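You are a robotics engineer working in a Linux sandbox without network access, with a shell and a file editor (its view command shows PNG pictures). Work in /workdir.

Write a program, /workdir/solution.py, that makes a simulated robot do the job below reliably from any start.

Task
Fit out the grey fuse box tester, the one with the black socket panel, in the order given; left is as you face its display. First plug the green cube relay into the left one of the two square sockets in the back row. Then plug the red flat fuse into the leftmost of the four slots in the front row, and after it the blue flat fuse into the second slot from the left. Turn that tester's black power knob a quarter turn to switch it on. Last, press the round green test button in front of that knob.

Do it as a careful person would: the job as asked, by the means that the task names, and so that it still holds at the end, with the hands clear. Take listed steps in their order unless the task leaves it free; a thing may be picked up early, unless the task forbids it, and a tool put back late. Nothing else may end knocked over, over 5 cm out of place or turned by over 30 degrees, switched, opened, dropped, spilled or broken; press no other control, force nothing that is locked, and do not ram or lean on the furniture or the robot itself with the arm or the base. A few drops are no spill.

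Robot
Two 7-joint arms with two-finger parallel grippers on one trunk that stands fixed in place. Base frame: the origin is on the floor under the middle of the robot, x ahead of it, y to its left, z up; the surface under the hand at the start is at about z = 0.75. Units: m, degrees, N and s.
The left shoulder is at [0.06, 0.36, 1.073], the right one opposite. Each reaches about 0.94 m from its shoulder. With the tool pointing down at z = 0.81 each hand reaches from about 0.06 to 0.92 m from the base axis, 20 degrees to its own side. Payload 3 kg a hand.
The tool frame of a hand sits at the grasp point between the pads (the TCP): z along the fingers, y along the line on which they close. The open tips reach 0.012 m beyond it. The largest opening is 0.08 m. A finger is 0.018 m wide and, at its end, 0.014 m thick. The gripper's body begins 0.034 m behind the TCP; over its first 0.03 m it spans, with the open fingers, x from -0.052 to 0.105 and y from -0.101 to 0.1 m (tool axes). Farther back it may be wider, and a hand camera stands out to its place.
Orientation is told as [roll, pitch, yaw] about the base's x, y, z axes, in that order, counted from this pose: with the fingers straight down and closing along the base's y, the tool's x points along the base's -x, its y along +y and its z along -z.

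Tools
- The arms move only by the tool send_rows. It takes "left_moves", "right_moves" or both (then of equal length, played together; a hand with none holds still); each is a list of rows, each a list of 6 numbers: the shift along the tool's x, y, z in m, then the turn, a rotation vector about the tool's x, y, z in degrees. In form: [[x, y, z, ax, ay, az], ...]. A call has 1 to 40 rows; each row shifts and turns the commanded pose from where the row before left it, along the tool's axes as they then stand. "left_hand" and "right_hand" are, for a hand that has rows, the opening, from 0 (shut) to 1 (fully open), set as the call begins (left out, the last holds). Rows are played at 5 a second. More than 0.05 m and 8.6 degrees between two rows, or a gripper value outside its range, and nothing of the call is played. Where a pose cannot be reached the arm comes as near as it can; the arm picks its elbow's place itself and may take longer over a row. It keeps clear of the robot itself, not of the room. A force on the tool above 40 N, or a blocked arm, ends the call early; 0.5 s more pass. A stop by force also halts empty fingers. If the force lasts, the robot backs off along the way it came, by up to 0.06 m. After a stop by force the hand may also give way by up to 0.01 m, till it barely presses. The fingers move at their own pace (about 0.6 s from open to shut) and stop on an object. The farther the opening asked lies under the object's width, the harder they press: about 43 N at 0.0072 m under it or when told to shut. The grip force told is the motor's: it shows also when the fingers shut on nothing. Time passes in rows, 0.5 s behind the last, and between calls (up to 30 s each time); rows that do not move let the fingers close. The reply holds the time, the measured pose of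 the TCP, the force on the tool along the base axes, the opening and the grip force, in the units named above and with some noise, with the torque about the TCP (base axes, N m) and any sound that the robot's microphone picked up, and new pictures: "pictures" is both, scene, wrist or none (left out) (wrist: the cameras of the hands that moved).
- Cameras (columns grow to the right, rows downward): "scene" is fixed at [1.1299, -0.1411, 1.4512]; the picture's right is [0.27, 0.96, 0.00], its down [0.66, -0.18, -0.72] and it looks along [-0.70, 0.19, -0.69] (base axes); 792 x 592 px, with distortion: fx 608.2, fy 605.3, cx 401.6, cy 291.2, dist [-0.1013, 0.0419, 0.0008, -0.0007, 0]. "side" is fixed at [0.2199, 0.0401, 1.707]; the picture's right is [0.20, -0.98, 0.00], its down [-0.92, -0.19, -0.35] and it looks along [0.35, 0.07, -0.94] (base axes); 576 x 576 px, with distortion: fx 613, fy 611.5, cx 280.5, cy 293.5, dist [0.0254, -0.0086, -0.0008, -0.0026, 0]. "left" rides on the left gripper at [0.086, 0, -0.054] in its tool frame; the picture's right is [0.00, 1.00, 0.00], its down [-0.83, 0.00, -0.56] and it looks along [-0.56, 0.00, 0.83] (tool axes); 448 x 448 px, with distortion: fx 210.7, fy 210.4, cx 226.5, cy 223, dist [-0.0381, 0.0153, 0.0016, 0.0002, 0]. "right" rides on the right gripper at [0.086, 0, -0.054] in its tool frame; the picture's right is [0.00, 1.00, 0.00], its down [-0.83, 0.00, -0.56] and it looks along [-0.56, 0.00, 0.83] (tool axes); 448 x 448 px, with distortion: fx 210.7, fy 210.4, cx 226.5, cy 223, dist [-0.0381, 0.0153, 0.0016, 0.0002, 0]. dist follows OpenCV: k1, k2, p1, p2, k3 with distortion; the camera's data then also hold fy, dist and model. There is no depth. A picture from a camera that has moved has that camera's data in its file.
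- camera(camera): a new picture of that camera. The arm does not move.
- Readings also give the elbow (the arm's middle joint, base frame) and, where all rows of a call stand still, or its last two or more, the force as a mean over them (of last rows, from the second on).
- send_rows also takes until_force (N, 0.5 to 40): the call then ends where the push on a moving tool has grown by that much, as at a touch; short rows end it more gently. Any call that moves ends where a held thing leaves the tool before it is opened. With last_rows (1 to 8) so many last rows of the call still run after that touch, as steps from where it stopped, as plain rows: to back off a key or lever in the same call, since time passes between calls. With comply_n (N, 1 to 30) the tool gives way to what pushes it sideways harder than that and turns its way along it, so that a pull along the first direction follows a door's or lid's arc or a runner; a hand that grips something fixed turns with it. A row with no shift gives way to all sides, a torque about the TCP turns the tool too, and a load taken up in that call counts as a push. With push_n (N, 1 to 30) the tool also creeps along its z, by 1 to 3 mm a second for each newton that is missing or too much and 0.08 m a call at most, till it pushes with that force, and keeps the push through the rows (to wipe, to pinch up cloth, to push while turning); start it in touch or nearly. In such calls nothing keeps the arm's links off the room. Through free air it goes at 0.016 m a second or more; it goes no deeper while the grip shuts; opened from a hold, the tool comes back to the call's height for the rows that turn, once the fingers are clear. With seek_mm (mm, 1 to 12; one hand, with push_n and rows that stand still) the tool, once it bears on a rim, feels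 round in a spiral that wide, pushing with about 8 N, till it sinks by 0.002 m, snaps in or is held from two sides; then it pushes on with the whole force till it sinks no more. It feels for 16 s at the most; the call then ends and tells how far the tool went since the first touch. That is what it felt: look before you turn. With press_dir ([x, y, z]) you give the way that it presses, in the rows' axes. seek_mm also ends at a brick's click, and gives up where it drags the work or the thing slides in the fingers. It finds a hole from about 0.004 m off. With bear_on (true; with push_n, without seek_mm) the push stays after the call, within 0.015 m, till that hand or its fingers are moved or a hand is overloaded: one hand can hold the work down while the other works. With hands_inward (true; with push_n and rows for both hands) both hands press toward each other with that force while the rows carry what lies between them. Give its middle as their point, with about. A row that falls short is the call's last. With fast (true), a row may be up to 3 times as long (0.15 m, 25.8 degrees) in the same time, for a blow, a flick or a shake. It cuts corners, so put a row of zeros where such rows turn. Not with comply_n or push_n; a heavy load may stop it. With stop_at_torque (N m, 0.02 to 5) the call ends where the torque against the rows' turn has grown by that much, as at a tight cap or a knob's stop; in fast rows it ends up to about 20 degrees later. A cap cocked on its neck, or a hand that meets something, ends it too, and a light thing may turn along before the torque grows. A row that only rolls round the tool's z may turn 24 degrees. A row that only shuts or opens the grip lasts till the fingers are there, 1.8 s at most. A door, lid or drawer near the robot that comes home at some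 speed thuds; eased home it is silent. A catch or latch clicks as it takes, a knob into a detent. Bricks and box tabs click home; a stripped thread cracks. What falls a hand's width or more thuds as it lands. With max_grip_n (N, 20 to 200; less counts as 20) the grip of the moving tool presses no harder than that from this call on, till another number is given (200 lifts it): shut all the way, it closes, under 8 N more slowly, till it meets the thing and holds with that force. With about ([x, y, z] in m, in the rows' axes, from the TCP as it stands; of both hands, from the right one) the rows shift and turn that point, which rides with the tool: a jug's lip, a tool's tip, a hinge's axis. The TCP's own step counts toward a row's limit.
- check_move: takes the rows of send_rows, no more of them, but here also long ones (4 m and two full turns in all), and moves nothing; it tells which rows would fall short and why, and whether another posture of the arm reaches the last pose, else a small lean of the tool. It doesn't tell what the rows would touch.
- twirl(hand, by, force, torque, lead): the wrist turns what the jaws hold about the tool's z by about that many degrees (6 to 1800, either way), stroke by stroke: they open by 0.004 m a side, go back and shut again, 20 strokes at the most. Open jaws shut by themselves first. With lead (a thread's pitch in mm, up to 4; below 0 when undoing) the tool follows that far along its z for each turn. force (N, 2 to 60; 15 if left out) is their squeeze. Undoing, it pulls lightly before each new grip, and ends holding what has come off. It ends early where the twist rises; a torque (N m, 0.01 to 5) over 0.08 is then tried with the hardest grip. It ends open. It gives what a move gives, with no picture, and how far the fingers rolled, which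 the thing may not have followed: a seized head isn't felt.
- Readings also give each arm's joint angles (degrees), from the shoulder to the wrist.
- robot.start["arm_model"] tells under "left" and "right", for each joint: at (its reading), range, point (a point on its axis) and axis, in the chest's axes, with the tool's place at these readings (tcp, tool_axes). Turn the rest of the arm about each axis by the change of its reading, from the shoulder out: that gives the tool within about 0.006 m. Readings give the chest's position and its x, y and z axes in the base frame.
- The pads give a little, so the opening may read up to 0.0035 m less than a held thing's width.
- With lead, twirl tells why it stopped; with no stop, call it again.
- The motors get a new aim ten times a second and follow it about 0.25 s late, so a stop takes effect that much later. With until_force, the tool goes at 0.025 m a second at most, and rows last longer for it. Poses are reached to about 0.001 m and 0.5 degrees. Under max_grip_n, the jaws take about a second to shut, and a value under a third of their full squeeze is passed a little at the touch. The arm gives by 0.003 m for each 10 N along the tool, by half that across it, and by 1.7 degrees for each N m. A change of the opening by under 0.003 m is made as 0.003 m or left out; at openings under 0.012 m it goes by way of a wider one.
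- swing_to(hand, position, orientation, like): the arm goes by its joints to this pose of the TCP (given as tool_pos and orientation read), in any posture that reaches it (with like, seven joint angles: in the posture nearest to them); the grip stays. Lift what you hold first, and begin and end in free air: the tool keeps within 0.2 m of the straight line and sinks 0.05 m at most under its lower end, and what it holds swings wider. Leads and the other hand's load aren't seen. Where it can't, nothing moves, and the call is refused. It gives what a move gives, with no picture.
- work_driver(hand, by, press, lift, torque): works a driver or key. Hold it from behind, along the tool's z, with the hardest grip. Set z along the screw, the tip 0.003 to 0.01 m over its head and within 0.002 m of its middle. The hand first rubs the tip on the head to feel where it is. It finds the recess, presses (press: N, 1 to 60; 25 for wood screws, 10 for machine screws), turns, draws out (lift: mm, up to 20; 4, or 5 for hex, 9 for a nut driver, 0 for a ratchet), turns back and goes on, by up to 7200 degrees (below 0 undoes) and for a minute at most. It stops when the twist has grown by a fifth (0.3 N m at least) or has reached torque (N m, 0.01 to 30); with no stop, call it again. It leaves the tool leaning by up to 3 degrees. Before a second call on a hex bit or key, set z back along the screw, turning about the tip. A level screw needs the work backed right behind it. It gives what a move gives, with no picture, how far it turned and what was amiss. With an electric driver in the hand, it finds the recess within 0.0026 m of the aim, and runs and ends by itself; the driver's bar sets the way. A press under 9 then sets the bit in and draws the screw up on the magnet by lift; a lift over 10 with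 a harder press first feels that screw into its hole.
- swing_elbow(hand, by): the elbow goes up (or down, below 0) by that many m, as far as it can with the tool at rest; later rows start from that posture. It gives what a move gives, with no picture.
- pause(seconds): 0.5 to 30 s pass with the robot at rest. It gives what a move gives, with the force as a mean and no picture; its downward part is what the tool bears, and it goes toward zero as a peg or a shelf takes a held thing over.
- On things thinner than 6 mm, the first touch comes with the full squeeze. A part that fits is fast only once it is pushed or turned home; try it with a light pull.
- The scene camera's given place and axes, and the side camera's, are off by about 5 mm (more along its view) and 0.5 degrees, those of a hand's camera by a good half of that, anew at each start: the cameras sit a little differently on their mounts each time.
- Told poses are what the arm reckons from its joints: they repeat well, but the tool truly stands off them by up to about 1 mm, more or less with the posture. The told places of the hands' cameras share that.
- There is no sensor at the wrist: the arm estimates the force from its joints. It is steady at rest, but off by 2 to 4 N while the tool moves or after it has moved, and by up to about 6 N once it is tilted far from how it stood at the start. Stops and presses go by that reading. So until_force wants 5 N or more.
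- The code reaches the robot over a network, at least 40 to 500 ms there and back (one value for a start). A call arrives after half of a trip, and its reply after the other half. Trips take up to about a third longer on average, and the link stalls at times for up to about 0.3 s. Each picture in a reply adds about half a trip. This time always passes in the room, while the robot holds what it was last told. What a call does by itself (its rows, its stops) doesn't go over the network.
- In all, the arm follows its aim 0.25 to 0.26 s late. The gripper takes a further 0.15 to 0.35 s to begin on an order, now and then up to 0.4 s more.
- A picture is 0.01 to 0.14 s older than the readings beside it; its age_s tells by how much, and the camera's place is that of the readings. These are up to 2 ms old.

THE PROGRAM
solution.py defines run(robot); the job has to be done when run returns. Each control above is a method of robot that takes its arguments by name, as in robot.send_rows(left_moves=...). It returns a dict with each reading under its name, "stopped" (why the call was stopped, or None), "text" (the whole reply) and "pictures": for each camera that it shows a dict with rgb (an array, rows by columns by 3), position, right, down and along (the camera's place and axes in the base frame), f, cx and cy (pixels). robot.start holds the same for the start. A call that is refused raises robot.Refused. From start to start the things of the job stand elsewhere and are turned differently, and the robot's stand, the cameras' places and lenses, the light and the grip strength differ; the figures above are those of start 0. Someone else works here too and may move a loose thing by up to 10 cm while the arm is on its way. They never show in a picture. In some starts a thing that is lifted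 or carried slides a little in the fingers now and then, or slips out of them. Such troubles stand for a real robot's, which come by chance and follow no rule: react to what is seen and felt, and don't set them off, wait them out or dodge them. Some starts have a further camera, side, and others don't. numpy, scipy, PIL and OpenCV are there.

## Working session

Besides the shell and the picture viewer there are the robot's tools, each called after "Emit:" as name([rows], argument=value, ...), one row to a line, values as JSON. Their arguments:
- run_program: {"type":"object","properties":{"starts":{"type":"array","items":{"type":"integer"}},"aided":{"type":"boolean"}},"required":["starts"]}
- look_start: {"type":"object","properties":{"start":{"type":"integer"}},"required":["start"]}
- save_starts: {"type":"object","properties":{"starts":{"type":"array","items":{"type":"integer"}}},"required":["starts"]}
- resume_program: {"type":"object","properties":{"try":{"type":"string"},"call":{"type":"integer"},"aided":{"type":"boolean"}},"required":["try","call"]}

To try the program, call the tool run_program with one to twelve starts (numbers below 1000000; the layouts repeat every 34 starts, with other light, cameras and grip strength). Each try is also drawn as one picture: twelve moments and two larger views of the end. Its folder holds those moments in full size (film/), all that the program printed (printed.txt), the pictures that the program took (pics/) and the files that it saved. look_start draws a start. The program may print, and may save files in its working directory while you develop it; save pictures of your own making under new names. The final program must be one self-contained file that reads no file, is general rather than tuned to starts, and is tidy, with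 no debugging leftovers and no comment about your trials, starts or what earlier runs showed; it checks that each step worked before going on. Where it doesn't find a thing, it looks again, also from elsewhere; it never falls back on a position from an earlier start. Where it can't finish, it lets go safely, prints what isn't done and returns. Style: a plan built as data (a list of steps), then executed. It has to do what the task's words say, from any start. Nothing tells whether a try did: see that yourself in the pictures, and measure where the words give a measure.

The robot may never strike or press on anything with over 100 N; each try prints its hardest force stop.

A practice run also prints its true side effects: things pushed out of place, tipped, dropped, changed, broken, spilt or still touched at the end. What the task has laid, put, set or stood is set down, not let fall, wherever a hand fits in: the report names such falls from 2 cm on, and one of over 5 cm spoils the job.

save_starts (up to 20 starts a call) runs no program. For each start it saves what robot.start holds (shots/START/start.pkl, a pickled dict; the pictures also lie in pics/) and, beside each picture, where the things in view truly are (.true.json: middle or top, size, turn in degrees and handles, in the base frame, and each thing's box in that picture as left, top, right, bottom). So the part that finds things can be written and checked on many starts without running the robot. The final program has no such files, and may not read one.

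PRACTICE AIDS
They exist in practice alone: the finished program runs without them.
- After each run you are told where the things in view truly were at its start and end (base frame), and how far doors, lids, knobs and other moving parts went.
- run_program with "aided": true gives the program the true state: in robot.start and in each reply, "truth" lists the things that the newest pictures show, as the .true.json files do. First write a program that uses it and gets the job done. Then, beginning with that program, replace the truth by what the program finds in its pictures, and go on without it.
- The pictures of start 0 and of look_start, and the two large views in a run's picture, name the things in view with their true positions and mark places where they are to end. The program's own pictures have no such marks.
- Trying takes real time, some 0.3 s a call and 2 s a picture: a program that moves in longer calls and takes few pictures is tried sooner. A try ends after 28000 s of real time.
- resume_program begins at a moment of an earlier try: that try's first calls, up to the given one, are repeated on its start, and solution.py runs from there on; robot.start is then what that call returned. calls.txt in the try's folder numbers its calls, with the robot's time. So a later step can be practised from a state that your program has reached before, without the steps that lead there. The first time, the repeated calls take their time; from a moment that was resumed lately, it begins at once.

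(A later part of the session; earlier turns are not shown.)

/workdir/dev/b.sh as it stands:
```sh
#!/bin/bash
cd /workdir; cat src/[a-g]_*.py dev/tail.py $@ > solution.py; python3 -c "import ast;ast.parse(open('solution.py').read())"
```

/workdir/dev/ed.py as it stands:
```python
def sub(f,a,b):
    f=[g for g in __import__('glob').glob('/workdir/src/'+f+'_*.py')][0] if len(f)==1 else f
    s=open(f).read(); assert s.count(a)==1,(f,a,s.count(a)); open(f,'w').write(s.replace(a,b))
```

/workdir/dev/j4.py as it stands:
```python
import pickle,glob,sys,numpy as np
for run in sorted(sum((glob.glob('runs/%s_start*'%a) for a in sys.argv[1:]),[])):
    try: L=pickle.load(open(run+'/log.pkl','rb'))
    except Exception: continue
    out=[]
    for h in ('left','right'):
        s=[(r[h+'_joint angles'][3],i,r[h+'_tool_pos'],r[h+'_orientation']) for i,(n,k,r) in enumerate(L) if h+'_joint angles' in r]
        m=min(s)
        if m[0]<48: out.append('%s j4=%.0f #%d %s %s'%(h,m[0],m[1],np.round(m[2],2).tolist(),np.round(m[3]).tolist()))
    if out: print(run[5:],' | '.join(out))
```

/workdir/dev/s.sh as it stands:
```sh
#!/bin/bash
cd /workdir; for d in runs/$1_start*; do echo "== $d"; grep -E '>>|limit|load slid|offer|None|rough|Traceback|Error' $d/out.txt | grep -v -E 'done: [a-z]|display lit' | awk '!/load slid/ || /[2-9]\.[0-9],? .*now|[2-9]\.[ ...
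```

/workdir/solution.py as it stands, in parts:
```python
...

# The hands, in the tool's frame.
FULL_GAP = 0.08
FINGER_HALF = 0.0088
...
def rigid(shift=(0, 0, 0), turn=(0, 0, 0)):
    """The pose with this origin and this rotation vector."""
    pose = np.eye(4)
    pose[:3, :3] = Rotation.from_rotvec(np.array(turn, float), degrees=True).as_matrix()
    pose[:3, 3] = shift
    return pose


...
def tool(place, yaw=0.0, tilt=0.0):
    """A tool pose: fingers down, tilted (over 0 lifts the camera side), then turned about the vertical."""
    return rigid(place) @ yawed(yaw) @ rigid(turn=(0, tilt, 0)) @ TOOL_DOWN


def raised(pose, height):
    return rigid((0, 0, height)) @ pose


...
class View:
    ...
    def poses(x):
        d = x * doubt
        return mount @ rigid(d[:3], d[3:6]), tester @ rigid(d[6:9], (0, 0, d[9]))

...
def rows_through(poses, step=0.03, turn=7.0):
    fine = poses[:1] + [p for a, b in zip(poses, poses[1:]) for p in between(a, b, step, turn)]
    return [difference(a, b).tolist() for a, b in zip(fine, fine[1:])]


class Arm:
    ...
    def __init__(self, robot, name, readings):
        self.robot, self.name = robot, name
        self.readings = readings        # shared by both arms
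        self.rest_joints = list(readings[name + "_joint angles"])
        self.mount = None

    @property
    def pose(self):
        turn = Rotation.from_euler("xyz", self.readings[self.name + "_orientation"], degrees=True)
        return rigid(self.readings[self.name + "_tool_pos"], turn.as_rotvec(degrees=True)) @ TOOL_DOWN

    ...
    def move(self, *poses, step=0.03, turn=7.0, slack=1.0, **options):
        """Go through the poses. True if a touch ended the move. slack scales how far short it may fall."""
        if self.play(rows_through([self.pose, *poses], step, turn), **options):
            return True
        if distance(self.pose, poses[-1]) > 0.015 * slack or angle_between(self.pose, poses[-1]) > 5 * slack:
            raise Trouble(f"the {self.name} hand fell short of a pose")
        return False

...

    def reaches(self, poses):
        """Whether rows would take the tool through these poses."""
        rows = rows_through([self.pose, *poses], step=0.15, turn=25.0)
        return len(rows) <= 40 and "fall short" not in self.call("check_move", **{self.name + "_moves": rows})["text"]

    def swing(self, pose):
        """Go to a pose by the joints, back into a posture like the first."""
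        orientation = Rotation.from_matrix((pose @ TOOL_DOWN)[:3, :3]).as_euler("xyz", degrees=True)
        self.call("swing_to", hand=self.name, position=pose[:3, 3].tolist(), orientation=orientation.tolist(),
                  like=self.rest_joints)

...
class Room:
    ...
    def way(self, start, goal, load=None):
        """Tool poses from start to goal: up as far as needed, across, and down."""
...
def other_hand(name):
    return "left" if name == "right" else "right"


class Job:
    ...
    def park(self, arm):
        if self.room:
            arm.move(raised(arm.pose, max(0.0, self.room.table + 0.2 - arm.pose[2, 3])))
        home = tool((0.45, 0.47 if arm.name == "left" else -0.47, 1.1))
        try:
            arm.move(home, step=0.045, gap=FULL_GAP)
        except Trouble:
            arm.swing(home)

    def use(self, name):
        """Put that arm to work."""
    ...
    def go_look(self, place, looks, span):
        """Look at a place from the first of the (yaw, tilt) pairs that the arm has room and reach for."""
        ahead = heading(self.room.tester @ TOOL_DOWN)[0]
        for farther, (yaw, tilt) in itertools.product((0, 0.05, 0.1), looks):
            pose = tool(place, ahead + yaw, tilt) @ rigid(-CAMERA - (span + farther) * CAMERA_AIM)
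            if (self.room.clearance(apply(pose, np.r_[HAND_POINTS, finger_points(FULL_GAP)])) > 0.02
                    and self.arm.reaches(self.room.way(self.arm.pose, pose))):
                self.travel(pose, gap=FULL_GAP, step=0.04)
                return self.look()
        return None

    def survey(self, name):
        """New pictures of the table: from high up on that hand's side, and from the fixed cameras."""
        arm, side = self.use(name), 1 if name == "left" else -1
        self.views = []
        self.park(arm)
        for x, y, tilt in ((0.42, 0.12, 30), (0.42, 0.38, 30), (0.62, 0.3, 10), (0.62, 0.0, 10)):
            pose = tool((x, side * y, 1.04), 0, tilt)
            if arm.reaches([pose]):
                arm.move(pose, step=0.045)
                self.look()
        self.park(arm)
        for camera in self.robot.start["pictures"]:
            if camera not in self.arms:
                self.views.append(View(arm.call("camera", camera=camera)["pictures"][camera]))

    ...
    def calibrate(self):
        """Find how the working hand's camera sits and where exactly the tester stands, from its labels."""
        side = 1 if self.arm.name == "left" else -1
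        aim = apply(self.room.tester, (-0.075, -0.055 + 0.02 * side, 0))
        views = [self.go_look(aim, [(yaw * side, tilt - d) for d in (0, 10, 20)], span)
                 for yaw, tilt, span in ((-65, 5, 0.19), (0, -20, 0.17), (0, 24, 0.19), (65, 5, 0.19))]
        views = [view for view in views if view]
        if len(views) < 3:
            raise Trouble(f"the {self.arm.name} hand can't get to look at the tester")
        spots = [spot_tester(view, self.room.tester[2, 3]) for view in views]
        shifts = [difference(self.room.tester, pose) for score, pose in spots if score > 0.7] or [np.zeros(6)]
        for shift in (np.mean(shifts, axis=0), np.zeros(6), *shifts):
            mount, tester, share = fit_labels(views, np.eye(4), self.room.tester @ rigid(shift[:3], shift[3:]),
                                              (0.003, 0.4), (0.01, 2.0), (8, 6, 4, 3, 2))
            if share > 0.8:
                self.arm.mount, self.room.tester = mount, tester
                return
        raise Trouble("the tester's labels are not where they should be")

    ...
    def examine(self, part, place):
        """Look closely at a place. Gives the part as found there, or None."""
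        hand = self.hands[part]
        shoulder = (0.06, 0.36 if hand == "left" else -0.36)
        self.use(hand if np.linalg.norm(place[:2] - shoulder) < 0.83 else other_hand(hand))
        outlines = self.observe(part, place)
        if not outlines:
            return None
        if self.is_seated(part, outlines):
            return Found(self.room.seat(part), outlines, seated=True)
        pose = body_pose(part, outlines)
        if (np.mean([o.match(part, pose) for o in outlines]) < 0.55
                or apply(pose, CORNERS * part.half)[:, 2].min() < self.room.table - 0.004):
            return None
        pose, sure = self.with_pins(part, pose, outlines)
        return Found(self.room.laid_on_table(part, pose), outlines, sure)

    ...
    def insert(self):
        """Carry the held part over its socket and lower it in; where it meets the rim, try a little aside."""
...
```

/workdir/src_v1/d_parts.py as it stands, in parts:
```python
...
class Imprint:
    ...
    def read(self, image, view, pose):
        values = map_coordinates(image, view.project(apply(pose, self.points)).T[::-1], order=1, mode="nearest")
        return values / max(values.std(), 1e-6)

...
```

```bash
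cd /workdir && python3 - <<'E'
import sys; sys.path.insert(0,'dev')
from ed import sub
sub('e', '''        self.rest_joints = list(readings[name + "_joint angles"])
''', '''        self.rest_joints = list(readings[name + "_joint angles"])
        self.side = 1 if name == "left" else -1
        self.shoulder = np.multiply(SHOULDER, (1, self.side, 1))
''')
sub('e', '''    def reaches(self, poses):
        """Whether rows would take the tool through these poses."""
        rows = rows_through([self.pose, *poses], step=0.15, turn=25.0)
''', '''    def reaches(self, poses, spare=0.0):
        """Whether rows would take the tool through these poses, with that much reach to spare at the last."""
        outward = poses[-1][:3, 3] - self.shoulder
        beyond = [rigid(spare * outward / np.linalg.norm(outward)) @ poses[-1]] if spare else []
        rows = rows_through([self.pose, *poses, *beyond], step=0.15, turn=25.0)
''')
sub('a', '''# The hands, in the tool's frame.
''', '''SHOULDER = (0.06, 0.36, 1.073)      # the left one, in the base frame
SPARE_REACH = 0.02                  # kept when looking: a straight arm may not bend back the right way

# The hands, in the tool's frame.
''')
sub('g', '''            arm.move(raised(arm.pose, max(0.0, self.room.table + 0.2 - arm.pose[2, 3])))
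        home = tool((0.45, 0.47 if arm.name == "left" else -0.47, 1.1))
        try:
            arm.move(home, step=0.045, gap=FULL_GAP)
        except Trouble:
            arm.swing(home)
''', '''            arm.move(raised(arm.pose, max(0.0, self.room.table + 0.2 - arm.pose[2, 3])), slack=4)
        home = tool((0.45, 0.47 * arm.side, 1.1))
        if arm.reaches([home]):
            arm.move(home, step=0.045, gap=FULL_GAP)
        else:
            arm.swing(home)
''')
sub('g', "self.arm.reaches(self.room.way(self.arm.pose, pose))):", "self.arm.reaches(self.room.way(self.arm.pose, pose), SPARE_REACH)):")
sub('g', '''        arm, side = self.use(name), 1 if name == "left" else -1
''', '''        arm = self.use(name)
''')
sub('g', '''            pose = tool((x, side * y, 1.04), 0, tilt)
            if arm.reaches([pose]):''', '''            pose = tool((x, arm.side * y, 1.04), 0, tilt)
            if arm.reaches([pose], SPARE_REACH):''')
sub('g', '''        side = 1 if self.arm.name == "left" else -1
''', '''        side = self.arm.side
''')
sub('g', "for d in (0, 10, 20)], span)", "for d in (0, 5, 10, 15, 20)], span)")
sub('g', '''        shoulder = (0.06, 0.36 if hand == "left" else -0.36)
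        self.use(hand if np.linalg.norm(place[:2] - shoulder) < 0.83 else other_hand(hand))''',
'''        self.use(hand if np.linalg.norm((place - self.arms[hand].shoulder)[:2]) < 0.83 else other_hand(hand))''')
E
dev/b.sh; python3 -c "import ast;ast.parse(open('solution.py').read())"; awk 'length>120' src/*.py; rm -f out.txt
```

```text
(no output)
```

Emit:
run_program(starts=[4031,625,2534,27,1,2428], aided=true)

```text
start 4031: the program ran to its end; ended at 270 s after 197 calls; force stops 0; side effects: none; picture: runs/029_start4031/film.png
truly, at the start (base frame, m): cube relay middle [0.367, 0.179, 0.768], turned -156.0 degrees; fuse box tester horn relay socket top [0.722, 0.06, 0.79], turned -90.0 degrees; flat-pin fuse middle [0.45, 0.033, 0.754], turned -180.0 degrees; fuse box tester ten-amp slot top [0.645, 0.088, 0.79], turned -90.0 degrees; flat-pin fuse middle [0.45, -0.087, 0.754], turned -180.0 degrees; fuse box tester fifteen-amp slot top [0.645, 0.033, 0.79], turned -90.0 degrees; fuse box tester power switch middle [0.74, -0.165, 0.793], turned to 0.0 degrees (shut 0.0, open 90.0); fuse box tester test button middle [0.645, -0.165, 0.786], slid to -0.0 (shut 0.0, open 0.005); wire bundle middle [0.62, -0.43, 0.758], turned 179.0 degrees; flat-pin fuse middle [0.705, -0.286, 0.754], turned -74.0 degrees; wire bundle middle [0.62, -0.48, 0.758], turned -179.0 degrees; flat-pin fuse middle [0.705, -0.348, 0.754], turned -103.0 degrees; wire bundle middle [0.62, -0.53, 0.758], turned -179.0 degrees
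truly, at the end (base frame, m): cube relay middle [0.721, 0.06, 0.808], turned 179.0 degrees; fuse box tester horn relay socket top [0.722, 0.06, 0.79], turned -90.0 degrees; flat-pin fuse middle [0.647, 0.087, 0.807], turned -90.0 degrees; fuse box tester ten-amp slot top [0.645, 0.088, 0.79], turned -90.0 degrees; flat-pin fuse middle [0.647, 0.033, 0.807], turned -90.0 degrees; fuse box tester fifteen-amp slot top [0.645, 0.033, 0.79], turned -90.0 degrees; fuse box tester power switch middle [0.74, -0.165, 0.793], turned to 90.0 degrees (shut 0.0, open 90.0); fuse box tester test button middle [0.645, -0.165, 0.786], slid to -0.0 (shut 0.0, open 0.005); taping machine winding ring middle [0.51, -0.701, 0.834], turned to -0.0 degrees (shut 0.0, open 360.0); taping machine hood middle [0.511, -0.751, 0.873], turned to -0.0 degrees (shut 0.0, open 85.0); continuity tester test button middle [0.645, 0.535, 0.791], slid to -0.0 (shut 0.0, open 0.005); taping machine carriage middle [0.566, -0.701, 0.825], slid to 0.0 (shut 0.0, open 0.098); wire bundle middle [0.62, -0.48, 0.758], turned -179.0 degrees; wire bundle middle [0.62, -0.43, 0.758], turned 179.0 degrees; wire bundle middle [0.62, -0.53, 0.758], turned -179.0 degrees; continuity tester probe clamp middle [0.702, 0.715, 0.885], turned to 80.0 degrees (shut 0.0, open 80.0)
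truly, parts that move: fuse box tester power switch turns from 0 (shut) to 90 (open) degrees: 0 at the start, 0 to 90 on the way, 90 at the end; fuse box tester test button slides from 0 (shut) to 5 (open) mm: -0 at the start, -0 to 5 on the way, -0 at the end; taping machine hood turns from 0 (shut) to 85 (open) degrees: -0 at the start, -0 to -0 on the way, -0 at the end; taping machine carriage slides from 0 (shut) to 98 (open) mm: 0 at the start, 0 to 0 on the way, 0 at the end; fuse box tester fifteen-amp contact slides from 0 (shut) to 2 (open) mm: -0 at the start, -0 to 2 on the way, 2 at the end; fuse box tester twenty-amp contact slides from 0 (shut) to 2 (open) mm: -0 at the start, -0 to -0 on the way, -0 at the end; fuse box tester ten-amp contact slides from 0 (shut) to 2 (open) mm: -0 at the start, -0 to 2 on the way, 2 at the end; fuse box tester thirty-amp contact slides from 0 (shut) to 2 (open) mm: -0 at the start, -0 to -0 on the way, -0 at the end

start 625: the program ran to its end; ended at 287 s after 216 calls; force stops 0; side effects: none; picture: runs/029_start625/film.png
truly, at the start (base frame, m): cube relay middle [0.474, 0.194, 0.768], turned -74.0 degrees; fuse box tester horn relay socket top [0.772, 0.11, 0.79], turned -90.0 degrees; flat-pin fuse middle [0.5, 0.083, 0.754], turned 180.0 degrees; fuse box tester ten-amp slot top [0.695, 0.138, 0.79], turned -90.0 degrees; flat-pin fuse middle [0.5, -0.037, 0.754], turned 180.0 degrees; fuse box tester fifteen-amp slot top [0.695, 0.083, 0.79], turned -90.0 degrees; fuse box tester power switch middle [0.79, -0.115, 0.793], turned to 0.0 degrees (shut 0.0, open 90.0); fuse box tester test button middle [0.695, -0.115, 0.786], slid to -0.0 (shut 0.0, open 0.005); fuse box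 tester ten-amp contact middle [0.695, 0.138, 0.791], slid to -0.0 (shut 0.0, open 0.002); fuse box tester fifteen-amp contact middle [0.695, 0.083, 0.791], slid to -0.0 (shut 0.0, open 0.002); wire bundle middle [0.67, -0.38, 0.758], turned 179.0 degrees; fuse box tester twenty-amp contact middle [0.695, 0.028, 0.791], slid to -0.0 (shut 0.0, open 0.002); flat-pin fuse middle [0.755, -0.236, 0.754], turned -74.0 degrees; flat-pin fuse middle [0.754, -0.298, 0.754], turned -104.0 degrees; wire bundle middle [0.67, -0.43, 0.758], turned -179.0 degrees; fuse box tester thirty-amp contact middle [0.695, -0.027, 0.791], slid to -0.0 (shut 0.0, open 0.002)
truly, at the end (base frame, m): cube relay middle [0.771, 0.11, 0.808], turned -90.0 degrees; fuse box tester horn relay socket top [0.772, 0.11, 0.79], turned -90.0 degrees; flat-pin fuse middle [0.697, 0.137, 0.807], turned -90.0 degrees; fuse box tester ten-amp slot top [0.695, 0.138, 0.79], turned -90.0 degrees; flat-pin fuse middle [0.697, 0.083, 0.807], turned -90.0 degrees; fuse box tester fifteen-amp slot top [0.695, 0.083, 0.79], turned -90.0 degrees; fuse box tester power switch middle [0.79, -0.115, 0.793], turned to 90.0 degrees (shut 0.0, open 90.0); fuse box tester test button middle [0.695, -0.115, 0.786], slid to -0.0 (shut 0.0, open 0.005); taping machine winding ring middle [0.56, -0.651, 0.834], turned to -0.0 degrees (shut 0.0, open 360.0); taping machine hood middle [0.561, -0.701, 0.873], turned to -0.0 degrees (shut 0.0, open 85.0); taping machine carriage middle [0.616, -0.651, 0.825], slid to 0.0 (shut 0.0, open 0.098); wire bundle middle [0.67, -0.48, 0.758], turned -179.0 degrees; wire bundle middle [0.67, -0.43, 0.758], turned -179.0 degrees; continuity tester test button middle [0.695, 0.585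, 0.791], slid to -0.0 (shut 0.0, open 0.005); wire bundle middle [0.67, -0.38, 0.758], turned 179.0 degrees
truly, parts that move: fuse box tester power switch turns from 0 (shut) to 90 (open) degrees: 0 at the start, 0 to 90 on the way, 90 at the end; fuse box tester test button slides from 0 (shut) to 5 (open) mm: -0 at the start, -0 to 5 on the way, -0 at the end; fuse box tester ten-amp contact slides from 0 (shut) to 2 (open) mm: -0 at the start, -0 to 2 on the way, 2 at the end; fuse box tester fifteen-amp contact slides from 0 (shut) to 2 (open) mm: -0 at the start, -0 to 2 on the way, 2 at the end; fuse box tester twenty-amp contact slides from 0 (shut) to 2 (open) mm: -0 at the start, -0 to -0 on the way, -0 at the end; fuse box tester thirty-amp contact slides from 0 (shut) to 2 (open) mm: -0 at the start, -0 to -0 on the way, -0 at the end; taping machine winding ring turns from 0 (shut) to 360 (open) degrees: -0 at the start, -0 to -0 on the way, -0 at the end; taping machine hood turns from 0 (shut) to 85 (open) degrees: -0 at the start, -0 to -0 on the way, -0 at the end

start 2534: the program ran to its end; ended at 293 s after 215 calls; force stops 0; side effects: none; picture: runs/029_start2534/film.png
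truly, at the start (base frame, m): cube relay middle [0.704, 0.248, 0.768], turned 33.0 degrees; fuse box tester horn relay socket top [0.772, 0.11, 0.79], turned -90.0 degrees; flat-pin fuse middle [0.5, 0.083, 0.754], turned 180.0 degrees; fuse box tester ten-amp slot top [0.695, 0.138, 0.79], turned -90.0 degrees; flat-pin fuse middle [0.5, -0.037, 0.754], turned 180.0 degrees; fuse box tester fifteen-amp slot top [0.695, 0.083, 0.79], turned -90.0 degrees; fuse box tester power switch middle [0.79, -0.115, 0.793], turned to 0.0 degrees (shut 0.0, open 90.0); fuse box tester test button middle [0.695, -0.115, 0.786], slid to -0.0 (shut 0.0, open 0.005); flat-pin fuse middle [0.755, -0.236, 0.754], turned -74.0 degrees; flat-pin fuse middle [0.754, -0.298, 0.754], turned -104.0 degrees; flat-pin fuse middle [0.805, -0.252, 0.754], turned -106.0 degrees; wire bundle middle [0.67, -0.38, 0.758], turned 179.0 degrees; flat-pin fuse middle [0.804, -0.288, 0.754], turned -76.0 degrees; wire bundle middle [0.67, -0.43, 0.758], turned -179.0 degrees; cube relay middle [0.9, -0.242, 0.768], turned -179.0 degrees; cube relay middle [0.901, -0.3, 0.768], turned -174.0 degrees
truly, at the end (base frame, m): cube relay middle [0.772, 0.109, 0.808], turned 0.0 degrees; fuse box tester horn relay socket top [0.772, 0.11, 0.79], turned -90.0 degrees; flat-pin fuse middle [0.697, 0.137, 0.807], turned -90.0 degrees; fuse box tester ten-amp slot top [0.695, 0.138, 0.79], turned -90.0 degrees; flat-pin fuse middle [0.697, 0.083, 0.807], turned -90.0 degrees; fuse box tester fifteen-amp slot top [0.695, 0.083, 0.79], turned -90.0 degrees; fuse box tester power switch middle [0.79, -0.115, 0.793], turned to 90.0 degrees (shut 0.0, open 90.0); fuse box tester test button middle [0.695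, -0.115, 0.786], slid to -0.0 (shut 0.0, open 0.005); taping machine winding ring middle [0.56, -0.651, 0.834], turned to -0.0 degrees (shut 0.0, open 360.0); taping machine hood middle [0.561, -0.701, 0.873], turned to -0.0 degrees (shut 0.0, open 85.0); taping machine carriage middle [0.616, -0.651, 0.825], slid to 0.0 (shut 0.0, open 0.098); wire bundle middle [0.67, -0.48, 0.758], turned -179.0 degrees; wire bundle middle [0.67, -0.43, 0.758], turned -179.0 degrees; continuity tester test button middle [0.695, 0.585, 0.791], slid to -0.0 (shut 0.0, open 0.005); wire bundle middle [0.67, -0.38, 0.758], turned 179.0 degrees
truly, parts that move: fuse box tester power switch turns from 0 (shut) to 90 (open) degrees: 0 at the start, 0 to 90 on the way, 90 at the end; fuse box tester test button slides from 0 (shut) to 5 (open) mm: -0 at the start, -0 to 5 on the way, -0 at the end; taping machine winding ring turns from 0 (shut) to 360 (open) degrees: -0 at the start, -0 to -0 on the way, -0 at the end; taping machine hood turns from 0 (shut) to 85 (open) degrees: -0 at the start, -0 to -0 on the way, -0 at the end; taping machine carriage slides from 0 (shut) to 98 (open) mm: 0 at the start, 0 to 0 on the way, 0 at the end; continuity tester test button slides from 0 (shut) to 5 (open) mm: -0 at the start, -0 to -0 on the way, -0 at the end; fuse box tester fifteen-amp contact slides from 0 (shut) to 2 (open) mm: -0 at the start, -0 to 2 on the way, 2 at the end; fuse box tester twenty-amp contact slides from 0 (shut) to 2 (open) mm: -0 at the start, -0 to -0 on the way, -0 at the end

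start 27: the program ran to its end; ended at 266 s after 201 calls; force stops 0; side effects: none; picture: runs/029_start27/film.png
truly, at the start (base frame, m): cube relay middle [0.577, 0.209, 0.768], turned 158.0 degrees; fuse box tester horn relay socket top [0.772, 0.06, 0.79], turned -90.0 degrees; flat-pin fuse middle [0.5, 0.033, 0.754], turned 180.0 degrees; fuse box tester ten-amp slot top [0.695, 0.088, 0.79], turned -90.0 degrees; flat-pin fuse middle [0.5, -0.087, 0.754], turned 180.0 degrees; fuse box tester fifteen-amp slot top [0.695, 0.033, 0.79], turned -90.0 degrees; fuse box tester power switch middle [0.79, -0.165, 0.793], turned to 0.0 degrees (shut 0.0, open 90.0); fuse box tester test button middle [0.695, -0.165, 0.786], slid to -0.0 (shut 0.0, open 0.005); fuse box tester thirty-amp contact middle [0.695, -0.077, 0.791], slid to -0.0 (shut 0.0, open 0.002); flat-pin fuse middle [0.755, -0.286, 0.754], turned -74.0 degrees; fuse box tester fifteen-amp contact middle [0.695, 0.033, 0.791], slid to -0.0 (shut 0.0, open 0.002); flat-pin fuse middle [0.754, -0.348, 0.754], turned -104.0 degrees; wire bundle middle [0.67, -0.43, 0.758], turned 179.0 degrees; fuse box tester twenty-amp contact middle [0.695, -0.022, 0.791], slid to -0.0 (shut 0.0, open 0.002); flat-pin fuse middle [0.805, -0.302, 0.754], turned -106.0 degrees; flat-pin fuse middle [0.804, -0.338, 0.754], turned -76.0 degrees
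truly, at the end (base frame, m): cube relay middle [0.772, 0.059, 0.808], turned 180.0 degrees; fuse box tester horn relay socket top [0.772, 0.06, 0.79], turned -90.0 degrees; flat-pin fuse middle [0.697, 0.088, 0.807], turned -90.0 degrees; fuse box tester ten-amp slot top [0.695, 0.088, 0.79], turned -90.0 degrees; flat-pin fuse middle [0.697, 0.033, 0.807], turned -90.0 degrees; fuse box tester fifteen-amp slot top [0.695, 0.033, 0.79], turned -90.0 degrees; fuse box tester power switch middle [0.79, -0.165, 0.793], turned to 90.0 degrees (shut 0.0, open 90.0); fuse box tester test button middle [0.695, -0.165, 0.786], slid to -0.0 (shut 0.0, open 0.005); taping machine winding ring middle [0.56, -0.701, 0.834], turned to -0.0 degrees (shut 0.0, open 360.0); taping machine hood middle [0.561, -0.751, 0.873], turned to -0.0 degrees (shut 0.0, open 85.0); taping machine carriage middle [0.616, -0.701, 0.825], slid to 0.0 (shut 0.0, open 0.098); continuity tester test button middle [0.695, 0.535, 0.791], slid to -0.0 (shut 0.0, open 0.005); wire bundle middle [0.67, -0.48, 0.758], turned -179.0 degrees; wire bundle middle [0.67, -0.43, 0.758], turned 179.0 degrees; wire bundle middle [0.67, -0.53, 0.758], turned -179.0 degrees; continuity tester probe clamp middle [0.752, 0.715, 0.885], turned to 80.0 degrees (shut 0.0, open 80.0)
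truly, parts that move: fuse box tester power switch turns from 0 (shut) to 90 (open) degrees: 0 at the start, 0 to 90 on the way, 90 at the end; fuse box tester test button slides from 0 (shut) to 5 (open) mm: -0 at the start, -0 to 5 on the way, -0 at the end; fuse box tester thirty-amp contact slides from 0 (shut) to 2 (open) mm: -0 at the start, -0 to -0 on the way, -0 at the end; fuse box tester fifteen-amp contact slides from 0 (shut) to 2 (open) mm: -0 at the start, -0 to 2 on the way, 2 at the end; fuse box tester twenty-amp contact slides from 0 (shut) to 2 (open) mm: -0 at the start, -0 to -0 on the way, -0 at the end; taping machine hood turns from 0 (shut) to 85 (open) degrees: -0 at the start, -0 to -0 on the way, -0 at the end; fuse box tester ten-amp contact slides from 0 (shut) to 2 (open) mm: -0 at the start, -0 to 2 on the way, 2 at the end; continuity tester test button slides from 0 (shut) to 5 (open) mm: -0 at the start, -0 to -0 on the way, -0 at the end

start 1: the program ran to its end; ended at 263 s after 198 calls; force stops 0; side effects: none; picture: runs/029_start1/film.png
truly, at the start (base frame, m): cube relay middle [0.747, 0.165, 0.768], turned -177.0 degrees; fuse box tester horn relay socket top [0.772, 0.06, 0.79], turned -90.0 degrees; flat-pin fuse middle [0.5, 0.033, 0.754], turned 180.0 degrees; fuse box tester ten-amp slot top [0.695, 0.088, 0.79], turned -90.0 degrees; flat-pin fuse middle [0.5, -0.087, 0.754], turned 180.0 degrees; fuse box tester fifteen-amp slot top [0.695, 0.033, 0.79], turned -90.0 degrees; fuse box tester power switch middle [0.79, -0.165, 0.793], turned to 0.0 degrees (shut 0.0, open 90.0); fuse box tester test button middle [0.695, -0.165, 0.786], slid to -0.0 (shut 0.0, open 0.005); flat-pin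 fuse middle [0.755, -0.286, 0.754], turned -74.0 degrees; wire bundle middle [0.67, -0.43, 0.758], turned 179.0 degrees; flat-pin fuse middle [0.754, -0.348, 0.754], turned -104.0 degrees; flat-pin fuse middle [0.805, -0.302, 0.754], turned -106.0 degrees; wire bundle middle [0.67, -0.48, 0.758], turned -179.0 degrees; flat-pin fuse middle [0.804, -0.338, 0.754], turned -76.0 degrees
truly, at the end (base frame, m): cube relay middle [0.773, 0.06, 0.808], turned 90.0 degrees; fuse box tester horn relay socket top [0.772, 0.06, 0.79], turned -90.0 degrees; flat-pin fuse middle [0.697, 0.087, 0.807], turned -90.0 degrees; fuse box tester ten-amp slot top [0.695, 0.088, 0.79], turned -90.0 degrees; flat-pin fuse middle [0.697, 0.034, 0.807], turned -90.0 degrees; fuse box tester fifteen-amp slot top [0.695, 0.033, 0.79], turned -90.0 degrees; fuse box tester power switch middle [0.79, -0.165, 0.793], turned to 90.0 degrees (shut 0.0, open 90.0); fuse box tester test button middle [0.695, -0.165, 0.786], slid to -0.0 (shut 0.0, open 0.005); taping machine winding ring middle [0.56, -0.701, 0.834], turned to -0.0 degrees (shut 0.0, open 360.0); taping machine hood middle [0.561, -0.751, 0.873], turned to -0.0 degrees (shut 0.0, open 85.0); taping machine carriage middle [0.616, -0.701, 0.825], slid to 0.0 (shut 0.0, open 0.098); continuity tester test button middle [0.695, 0.535, 0.791], slid to -0.0 (shut 0.0, open 0.005); wire bundle middle [0.67, -0.48, 0.758], turned -179.0 degrees; wire bundle middle [0.67, -0.43, 0.758], turned 179.0 degrees; wire bundle middle [0.67, -0.53, 0.758], turned -179.0 degrees; continuity tester probe clamp middle [0.752, 0.715, 0.885], turned to 80.0 degrees (shut 0.0, open 80.0)
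truly, parts that move: fuse box tester power switch turns from 0 (shut) to 90 (open) degrees: 0 at the start, 0 to 90 on the way, 90 at the end; fuse box tester test button slides from 0 (shut) to 5 (open) mm: -0 at the start, -0 to 5 on the way, -0 at the end; fuse box tester fifteen-amp contact slides from 0 (shut) to 2 (open) mm: -0 at the start, -0 to 2 on the way, 2 at the end; fuse box tester twenty-amp contact slides from 0 (shut) to 2 (open) mm: -0 at the start, -0 to -0 on the way, -0 at the end; fuse box tester ten-amp contact slides from 0 (shut) to 2 (open) mm: -0 at the start, -0 to 2 on the way, 2 at the end; fuse box tester thirty-amp contact slides from 0 (shut) to 2 (open) mm: -0 at the start, -0 to -0 on the way, -0 at the end; continuity tester power switch turns from 0 (shut) to 90 (open) degrees: 0 at the start, 0 to 0 on the way, 0 at the end; continuity tester test button slides from 0 (shut) to 5 (open) mm: -0 at the start, -0 to -0 on the way, -0 at the end

start 2428: the program ran to its end; ended at 286 s after 208 calls; force stops 0; side effects: none; picture: runs/029_start2428/film.png
truly, at the start (base frame, m): cube relay middle [0.62, 0.304, 0.768], turned 151.0 degrees; fuse box tester horn relay socket top [0.722, 0.06, 0.79], turned -90.0 degrees; flat-pin fuse middle [0.45, 0.033, 0.754], turned -180.0 degrees; fuse box tester ten-amp slot top [0.645, 0.088, 0.79], turned -90.0 degrees; flat-pin fuse middle [0.45, -0.087, 0.754], turned -180.0 degrees; fuse box tester fifteen-amp slot top [0.645, 0.033, 0.79], turned -90.0 degrees; fuse box tester power switch middle [0.74, -0.165, 0.793], turned to 0.0 degrees (shut 0.0, open 90.0); fuse box tester test button middle [0.645, -0.165, 0.786], slid to -0.0 (shut 0.0,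 open 0.005); fuse box tester ten-amp contact middle [0.645, 0.088, 0.791], slid to -0.0 (shut 0.0, open 0.002); flat-pin fuse middle [0.705, -0.286, 0.754], turned -74.0 degrees; wire bundle middle [0.62, -0.43, 0.758], turned 179.0 degrees; fuse box tester fifteen-amp contact middle [0.645, 0.033, 0.791], slid to -0.0 (shut 0.0, open 0.002); flat-pin fuse middle [0.705, -0.348, 0.754], turned -103.0 degrees; wire bundle middle [0.62, -0.48, 0.758], turned -179.0 degrees; flat-pin fuse middle [0.755, -0.301, 0.754], turned -106.0 degrees; flat-pin fuse middle [0.754, -0.338, 0.754], turned -76.0 degrees
truly, at the end (base frame, m): cube relay middle [0.722, 0.059, 0.808], turned -180.0 degrees; fuse box tester horn relay socket top [0.722, 0.06, 0.79], turned -90.0 degrees; flat-pin fuse middle [0.647, 0.088, 0.807], turned -90.0 degrees; fuse box tester ten-amp slot top [0.645, 0.088, 0.79], turned -90.0 degrees; flat-pin fuse middle [0.647, 0.033, 0.807], turned -90.0 degrees; fuse box tester fifteen-amp slot top [0.645, 0.033, 0.79], turned -90.0 degrees; fuse box tester power switch middle [0.74, -0.165, 0.793], turned to 90.0 degrees (shut 0.0, open 90.0); fuse box tester test button middle [0.645, -0.165, 0.786], slid to -0.0 (shut 0.0, open 0.005); taping machine winding ring middle [0.51, -0.701, 0.834], turned to -0.0 degrees (shut 0.0, open 360.0); taping machine hood middle [0.511, -0.751, 0.873], turned to -0.0 degrees (shut 0.0, open 85.0); continuity tester test button middle [0.645, 0.535, 0.791], slid to -0.0 (shut 0.0, open 0.005); taping machine carriage middle [0.566, -0.701, 0.825], slid to 0.0 (shut 0.0, open 0.098); wire bundle middle [0.62, -0.48, 0.758], turned -179.0 degrees; wire bundle middle [0.62, -0.43, 0.758], turned 179.0 degrees; wire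 bundle middle [0.62, -0.53, 0.758], turned -179.0 degrees; continuity tester probe clamp middle [0.702, 0.715, 0.885], turned to 80.0 degrees (shut 0.0, open 80.0)
truly, parts that move: fuse box tester power switch turns from 0 (shut) to 90 (open) degrees: 0 at the start, 0 to 90 on the way, 90 at the end; fuse box tester test button slides from 0 (shut) to 5 (open) mm: -0 at the start, -0 to 5 on the way, -0 at the end; fuse box tester ten-amp contact slides from 0 (shut) to 2 (open) mm: -0 at the start, -0 to 2 on the way, 2 at the end; fuse box tester fifteen-amp contact slides from 0 (shut) to 2 (open) mm: -0 at the start, -0 to 2 on the way, 2 at the end; taping machine hood turns from 0 (shut) to 85 (open) degrees: -0 at the start, -0 to -0 on the way, -0 at the end; fuse box tester twenty-amp contact slides from 0 (shut) to 2 (open) mm: -0 at the start, -0 to -0 on the way, -0 at the end; fuse box tester thirty-amp contact slides from 0 (shut) to 2 (open) mm: -0 at the start, -0 to -0 on the way, -0 at the end; continuity tester test button slides from 0 (shut) to 5 (open) mm: -0 at the start, -0 to -0 on the way, -0 at the end
```

```bash
cd /workdir && python3 dev/j4.py 029; dev/s.sh 029 | cut -c1-160; grep -h "calib\|let go" runs/029_*/out.txt | cut -c1-130
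```

```text
== runs/029_start1
== runs/029_start2428
>> plug in the green relay: the green relay is no longer where it was
== runs/029_start2534
== runs/029_start27
== runs/029_start4031
== runs/029_start625
#22 calib left [1.5, -1.1, 1.3, 0.2, 0.4, 0.2] tester [0.772, 0.0591, 0.7899] -0.0
#48 let go: vs seat [0.6, 0.5, -0.3] err [-0.4, -0.4, -0.4] yaw 90.0 tilt 0
#80 calib right [-2.5, -0.7, 4.1, -0.3, 0.3, 0.5] tester [0.7719, 0.0594, 0.7905] -0.2
#109 let go: vs seat [2.3, -1.0, 0.4] err [-0.1, -0.3, 0.9] yaw -90.0 tilt 3
#146 let go: vs seat [1.9, 1.5, 0.0] err [-0.6, 0.2, 0.5] yaw -90.0 tilt 3
#20 calib left [-0.5, 0.8, -1.5, -0.0, 0.1, -0.2] tester [0.7217, 0.0602, 0.7902] 0.1
#58 let go: vs seat [0.4, -0.6, -0.6] err [0.1, 0.5, -0.4] yaw -180.0 tilt 0
#88 calib right [0.8, 1.0, 1.9, 0.3, 0.1, 0.1] tester [0.7222, 0.0594, 0.79] -0.3
#117 let go: vs seat [1.8, -0.3, 0.1] err [-0.2, -0.5, 0.1] yaw -90.0 tilt 3
#156 let go: vs seat [2.1, -0.5, -0.1] err [-0.2, -0.7, -0.1] yaw -90.0 tilt 3
#21 calib left [0.8, -2.1, -3.6, -0.0, -0.1, 0.3] tester [0.7719, 0.1097, 0.7899] -0.2
#47 let go: vs seat [0.2, -0.2, -0.0] err [0.1, 0.5, -0.2] yaw 0.0 tilt 0
#80 calib right [1.4, -1.5, -6.4, 0.2, -0.0, -0.1] tester [0.7717, 0.1103, 0.7908] 0.1
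#108 let go: vs seat [1.0, -0.8, 0.9] err [-1.6, 0.4, 1.8] yaw -90.0 tilt 3
#162 let go: vs seat [1.4, -0.5, -1.0] err [-0.1, -0.3, -0.1] yaw -90.0 tilt 2
#22 calib left [-4.4, -1.2, -7.9, 0.3, -0.2, -0.2] tester [0.7728, 0.0598, 0.7913] -0.0
#48 let go: vs seat [0.2, -0.6, -0.3] err [1.0, 0.3, 1.0] yaw 180.0 tilt 0
#80 calib right [0.5, -1.5, 3.6, 0.0, 0.2, 0.0] tester [0.772, 0.059, 0.7906] -0.4
#109 let go: vs seat [1.6, -1.1, -0.3] err [-0.5, -0.6, 0.3] yaw -90.0 tilt 3
#148 let go: vs seat [2.0, 0.4, -0.5] err [-0.4, -0.0, 0.1] yaw -90.0 tilt 3
#20 calib left [-0.9, -0.3, 0.2, 0.3, -0.4, 0.7] tester [0.7227, 0.0573, 0.7896] -0.7
#46 let go: vs seat [-0.0, 1.0, 0.5] err [1.7, -1.7, 0.1] yaw 179.0 tilt 1
#76 calib right [-3.0, -0.5, 1.7, -0.1, -0.1, 0.0] tester [0.722, 0.0594, 0.7905] -0.1
#105 let go: vs seat [1.6, -0.3, 0.6] err [0.3, 0.1, 1.1] yaw -90.0 tilt 3
#144 let go: vs seat [2.0, 0.6, 0.7] err [0.6, 0.0, 1.2] yaw -90.0 tilt 3
#21 calib left [-0.8, -0.5, 3.9, -0.1, -0.1, -0.3] tester [0.772, 0.1097, 0.7904] -0.1
#47 let go: vs seat [-0.1, 0.2, -0.0] err [1.0, -0.1, 0.4] yaw -90.0 tilt 1
#80 calib right [-0.7, 0.6, 1.8, 0.1, 0.3, -0.3] tester [0.7724, 0.1103, 0.7907] 0.0
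#109 let go: vs seat [1.5, -0.6, -0.9] err [-0.4, -0.3, -0.2] yaw -90.0 tilt 3
#163 let go: vs seat [1.7, -0.1, -0.8] err [-0.2, 0.2, -0.1] yaw -90.0 tilt 3
```

```bash
cd /workdir && rm -rf src_v4; cp -r src src_v4; cat src/[a-g]_*.py > solution.py; cp solution.py dev/final_v4.py; python3 -c "import solution"; awk 'length>120' solution.py; grep -nE "open\(|pickle|truth|_say|imwrite|\.save" solution.py; wc -l solution.py
```

```text
1251 solution.py
```

Emit:
run_program(starts=[5019,5122,5225,5328,5431,5534,5637,5740,5843,5946,6049,6152], aided=false)

```text
start 5019: the program ran to its end; ended at 256 s after 194 calls; force stops 0; side effects: none; picture: runs/030_start5019/film.png
truly, at the start (base frame, m): cube relay middle [0.463, 0.31, 0.768], turned 68.0 degrees; fuse box tester horn relay socket top [0.672, 0.11, 0.79], turned -90.0 degrees; flat-pin fuse middle [0.4, 0.083, 0.754], turned -180.0 degrees; fuse box tester ten-amp slot top [0.595, 0.138, 0.79], turned -90.0 degrees; flat-pin fuse middle [0.4, -0.037, 0.754], turned -180.0 degrees; fuse box tester fifteen-amp slot top [0.595, 0.083, 0.79], turned -90.0 degrees; fuse box tester power switch middle [0.69, -0.115, 0.793], turned to 0.0 degrees (shut 0.0, open 90.0); fuse box tester test button middle [0.595, -0.115, 0.786], slid to -0.0 (shut 0.0, open 0.005); flat-pin fuse middle [0.655, -0.236, 0.754], turned -74.0 degrees; flat-pin fuse middle [0.655, -0.298, 0.754], turned -103.0 degrees; wire bundle middle [0.57, -0.38, 0.758], turned 179.0 degrees; flat-pin fuse middle [0.705, -0.251, 0.754], turned -106.0 degrees; flat-pin fuse middle [0.704, -0.288, 0.754], turned -76.0 degrees; jumper harness middle [0.85, 0.3, 0.757], turned 179.0 degrees; wire bundle middle [0.57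, -0.43, 0.758], turned -179.0 degrees; jumper harness middle [0.85, 0.36, 0.757], turned -178.0 degrees
truly, at the end (base frame, m): cube relay middle [0.672, 0.109, 0.808], turned 90.0 degrees; fuse box tester horn relay socket top [0.672, 0.11, 0.79], turned -90.0 degrees; flat-pin fuse middle [0.597, 0.137, 0.807], turned -90.0 degrees; fuse box tester ten-amp slot top [0.595, 0.138, 0.79], turned -90.0 degrees; flat-pin fuse middle [0.597, 0.083, 0.807], turned -90.0 degrees; fuse box tester fifteen-amp slot top [0.595, 0.083, 0.79], turned -90.0 degrees; fuse box tester power switch middle [0.69, -0.115, 0.793], turned to 90.0 degrees (shut 0.0, open 90.0); fuse box tester test button middle [0.595, -0.115, 0.786], slid to -0.0 (shut 0.0, open 0.005); taping machine winding ring middle [0.46, -0.651, 0.834], turned to -0.0 degrees (shut 0.0, open 360.0); taping machine hood middle [0.461, -0.701, 0.873], turned to -0.0 degrees (shut 0.0, open 85.0); taping machine carriage middle [0.516, -0.651, 0.825], slid to 0.0 (shut 0.0, open 0.098); continuity tester test button middle [0.595, 0.585, 0.791], slid to -0.0 (shut 0.0, open 0.005); wire bundle middle [0.57, -0.48, 0.758], turned -179.0 degrees; wire bundle middle [0.57, -0.43, 0.758], turned -179.0 degrees; wire bundle middle [0.57, -0.38, 0.758], turned 179.0 degrees; continuity tester power switch middle [0.69, 0.585, 0.798], turned to 0.0 degrees (shut 0.0, open 90.0)
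truly, parts that move: fuse box tester power switch turns from 0 (shut) to 90 (open) degrees: 0 at the start, 0 to 90 on the way, 90 at the end; fuse box tester test button slides from 0 (shut) to 5 (open) mm: -0 at the start, -0 to 5 on the way, -0 at the end; taping machine hood turns from 0 (shut) to 85 (open) degrees: -0 at the start, -0 to -0 on the way, -0 at the end; continuity tester test button slides from 0 (shut) to 5 (open) mm: -0 at the start, -0 to -0 on the way, -0 at the end; fuse box tester fifteen-amp contact slides from 0 (shut) to 2 (open) mm: -0 at the start, -0 to 2 on the way, 2 at the end; fuse box tester twenty-amp contact slides from 0 (shut) to 2 (open) mm: -0 at the start, -0 to -0 on the way, -0 at the end; fuse box tester ten-amp contact slides from 0 (shut) to 2 (open) mm: -0 at the start, -0 to 2 on the way, 2 at the end; fuse box tester thirty-amp contact slides from 0 (shut) to 2 (open) mm: -0 at the start, -0 to -0 on the way, -0 at the end
done: find the tester
done: plug in the green relay
done: plug in the red fuse
done: plug in the blue fuse
done: turn the power knob
done: press the test button
done: take the hands away

start 5122: the program ran to its end; ended at 278 s after 197 calls; force stops 0; side effects: none; picture: runs/030_start5122/film.png
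truly, at the start (base frame, m): cube relay middle [0.449, 0.198, 0.768], turned -29.0 degrees; fuse box tester horn relay socket top [0.722, 0.06, 0.79], turned -90.0 degrees; flat-pin fuse middle [0.45, 0.033, 0.754], turned -180.0 degrees; fuse box tester ten-amp slot top [0.645, 0.088, 0.79], turned -90.0 degrees; flat-pin fuse middle [0.45, -0.087, 0.754], turned -180.0 degrees; fuse box tester fifteen-amp slot top [0.645, 0.033, 0.79], turned -90.0 degrees; fuse box tester power switch middle [0.74, -0.165, 0.793], turned to 0.0 degrees (shut 0.0, open 90.0); fuse box tester test button middle [0.645, -0.165, 0.786], slid to -0.0 (shut 0.0, open 0.005); fuse box tester ten-amp contact middle [0.645, 0.088, 0.791], slid to -0.0 (shut 0.0, open 0.002); fuse box tester fifteen-amp contact middle [0.645, 0.033, 0.791], slid to -0.0 (shut 0.0, open 0.002); flat-pin fuse middle [0.705, -0.286, 0.754], turned -74.0 degrees; flat-pin fuse middle [0.705, -0.348, 0.754], turned -103.0 degrees; fuse box tester twenty-amp contact middle [0.645, -0.022, 0.791], slid to -0.0 (shut 0.0, open 0.002); fuse box tester thirty-amp contact middle [0.645, -0.077, 0.791], slid to -0.0 (shut 0.0, open 0.002); flat-pin fuse middle [0.755, -0.301, 0.754], turned -106.0 degrees; flat-pin fuse middle [0.754, -0.338, 0.754], turned -76.0 degrees
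truly, at the end (base frame, m): cube relay middle [0.722, 0.06, 0.808], turned 0.0 degrees; fuse box tester horn relay socket top [0.722, 0.06, 0.79], turned -90.0 degrees; flat-pin fuse middle [0.647, 0.088, 0.807], turned -90.0 degrees; fuse box tester ten-amp slot top [0.645, 0.088, 0.79], turned -90.0 degrees; flat-pin fuse middle [0.647, 0.034, 0.807], turned -90.0 degrees; fuse box tester fifteen-amp slot top [0.645, 0.033, 0.79], turned -90.0 degrees; fuse box tester power switch middle [0.74, -0.165, 0.793], turned to 90.0 degrees (shut 0.0, open 90.0); fuse box tester test button middle [0.645, -0.165, 0.786], slid to -0.0 (shut 0.0, open 0.005); taping machine winding ring middle [0.51, -0.701, 0.834], turned to -0.0 degrees (shut 0.0, open 360.0); taping machine hood middle [0.511, -0.751, 0.873], turned to -0.0 degrees (shut 0.0, open 85.0); continuity tester test button middle [0.645, 0.535, 0.791], slid to -0.0 (shut 0.0, open 0.005); taping machine carriage middle [0.566, -0.701, 0.825], slid to 0.0 (shut 0.0, open 0.098); wire bundle middle [0.62, -0.48, 0.758], turned -179.0 degrees; wire bundle middle [0.62, -0.43, 0.758], turned 179.0 degrees; wire bundle middle [0.62, -0.53, 0.758], turned -179.0 degrees; continuity tester probe clamp middle [0.702, 0.715, 0.885], turned to 80.0 degrees (shut 0.0, open 80.0)
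truly, parts that move: fuse box tester power switch turns from 0 (shut) to 90 (open) degrees: 0 at the start, 0 to 90 on the way, 90 at the end; fuse box tester test button slides from 0 (shut) to 5 (open) mm: -0 at the start, -0 to 5 on the way, -0 at the end; fuse box tester ten-amp contact slides from 0 (shut) to 2 (open) mm: -0 at the start, -0 to 2 on the way, 2 at the end; fuse box tester fifteen-amp contact slides from 0 (shut) to 2 (open) mm: -0 at the start, -0 to 2 on the way, 2 at the end; fuse box tester twenty-amp contact slides from 0 (shut) to 2 (open) mm: -0 at the start, -0 to -0 on the way, -0 at the end; fuse box tester thirty-amp contact slides from 0 (shut) to 2 (open) mm: -0 at the start, -0 to -0 on the way, -0 at the end; taping machine winding ring turns from 0 (shut) to 360 (open) degrees: -0 at the start, -0 to -0 on the way, -0 at the end; taping machine hood turns from 0 (shut) to 85 (open) degrees: -0 at the start, -0 to -0 on the way, -0 at the end
done: find the tester
done: plug in the green relay
done: plug in the red fuse
done: plug in the blue fuse
done: turn the power knob
done: press the test button
done: take the hands away

start 5225: the program ran to its end; ended at 332 s after 192 calls; force stops 0; side effects: none; picture: runs/030_start5225/film.png
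truly, at the start (base frame, m): cube relay middle [0.397, 0.178, 0.768], turned 146.0 degrees; fuse box tester horn relay socket top [0.672, 0.01, 0.79], turned -90.0 degrees; flat-pin fuse middle [0.4, -0.017, 0.754], turned -180.0 degrees; fuse box tester ten-amp slot top [0.595, 0.038, 0.79], turned -90.0 degrees; flat-pin fuse middle [0.4, -0.137, 0.754], turned -180.0 degrees; fuse box tester fifteen-amp slot top [0.595, -0.017, 0.79], turned -90.0 degrees; fuse box tester power switch middle [0.69, -0.215, 0.793], turned to 0.0 degrees (shut 0.0, open 90.0); fuse box tester test button middle [0.595, -0.215, 0.786], slid to -0.0 (shut 0.0, open 0.005); flat-pin fuse middle [0.655, -0.336, 0.754], turned -74.0 degrees; flat-pin fuse middle [0.655, -0.398, 0.754], turned -103.0 degrees; flat-pin fuse middle [0.705, -0.351, 0.754], turned -106.0 degrees; wire bundle middle [0.57, -0.48, 0.758], turned 179.0 degrees; flat-pin fuse middle [0.704, -0.388, 0.754], turned -76.0 degrees; wire bundle middle [0.57, -0.53, 0.758], turned -179.0 degrees; cube relay middle [0.801, -0.341, 0.768], turned -179.0 degrees
truly, at the end (base frame, m): cube relay middle [0.672, 0.01, 0.808], turned -180.0 degrees; fuse box tester horn relay socket top [0.672, 0.01, 0.79], turned -90.0 degrees; flat-pin fuse middle [0.597, 0.038, 0.807], turned -90.0 degrees; fuse box tester ten-amp slot top [0.595, 0.038, 0.79], turned -90.0 degrees; flat-pin fuse middle [0.597, -0.017, 0.807], turned -90.0 degrees; fuse box tester fifteen-amp slot top [0.595, -0.017, 0.79], turned -90.0 degrees; fuse box tester power switch middle [0.69, -0.215, 0.793], turned to 90.0 degrees (shut 0.0, open 90.0); fuse box tester test button middle [0.595, -0.215, 0.786], slid to -0.0 (shut 0.0, open 0.005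); continuity tester test button middle [0.595, 0.485, 0.791], slid to -0.0 (shut 0.0, open 0.005); continuity tester probe clamp middle [0.652, 0.665, 0.885], turned to 80.0 degrees (shut 0.0, open 80.0); wire bundle middle [0.57, -0.48, 0.758], turned 179.0 degrees; wire bundle middle [0.57, -0.53, 0.758], turned -179.0 degrees; wire bundle middle [0.57, -0.58, 0.758], turned -179.0 degrees; continuity tester power switch middle [0.69, 0.485, 0.798], turned to 0.0 degrees (shut 0.0, open 90.0); taping machine winding ring middle [0.46, -0.751, 0.834], turned to -0.0 degrees (shut 0.0, open 360.0); taping machine carriage middle [0.516, -0.751, 0.825], slid to 0.0 (shut 0.0, open 0.098)
truly, parts that move: fuse box tester power switch turns from 0 (shut) to 90 (open) degrees: 0 at the start, 0 to 90 on the way, 90 at the end; fuse box tester test button slides from 0 (shut) to 5 (open) mm: -0 at the start, -0 to 5 on the way, -0 at the end; taping machine hood turns from 0 (shut) to 85 (open) degrees: -0 at the start, -0 to -0 on the way, -0 at the end; fuse box tester fifteen-amp contact slides from 0 (shut) to 2 (open) mm: -0 at the start, -0 to 2 on the way, 2 at the end; fuse box tester twenty-amp contact slides from 0 (shut) to 2 (open) mm: -0 at the start, -0 to -0 on the way, -0 at the end; fuse box tester ten-amp contact slides from 0 (shut) to 2 (open) mm: -0 at the start, -0 to 2 on the way, 2 at the end; fuse box tester thirty-amp contact slides from 0 (shut) to 2 (open) mm: -0 at the start, -0 to -0 on the way, -0 at the end; continuity tester test button slides from 0 (shut) to 5 (open) mm: -0 at the start, -0 to -0 on the way, -0 at the end
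done: find the tester
done: plug in the green relay
done: plug in the red fuse
done: plug in the blue fuse
done: turn the power knob
done: press the test button
done: take the hands away

start 5328: the program ran to its end; ended at 300 s after 219 calls; force stops 0; side effects: none; picture: runs/030_start5328/film.png
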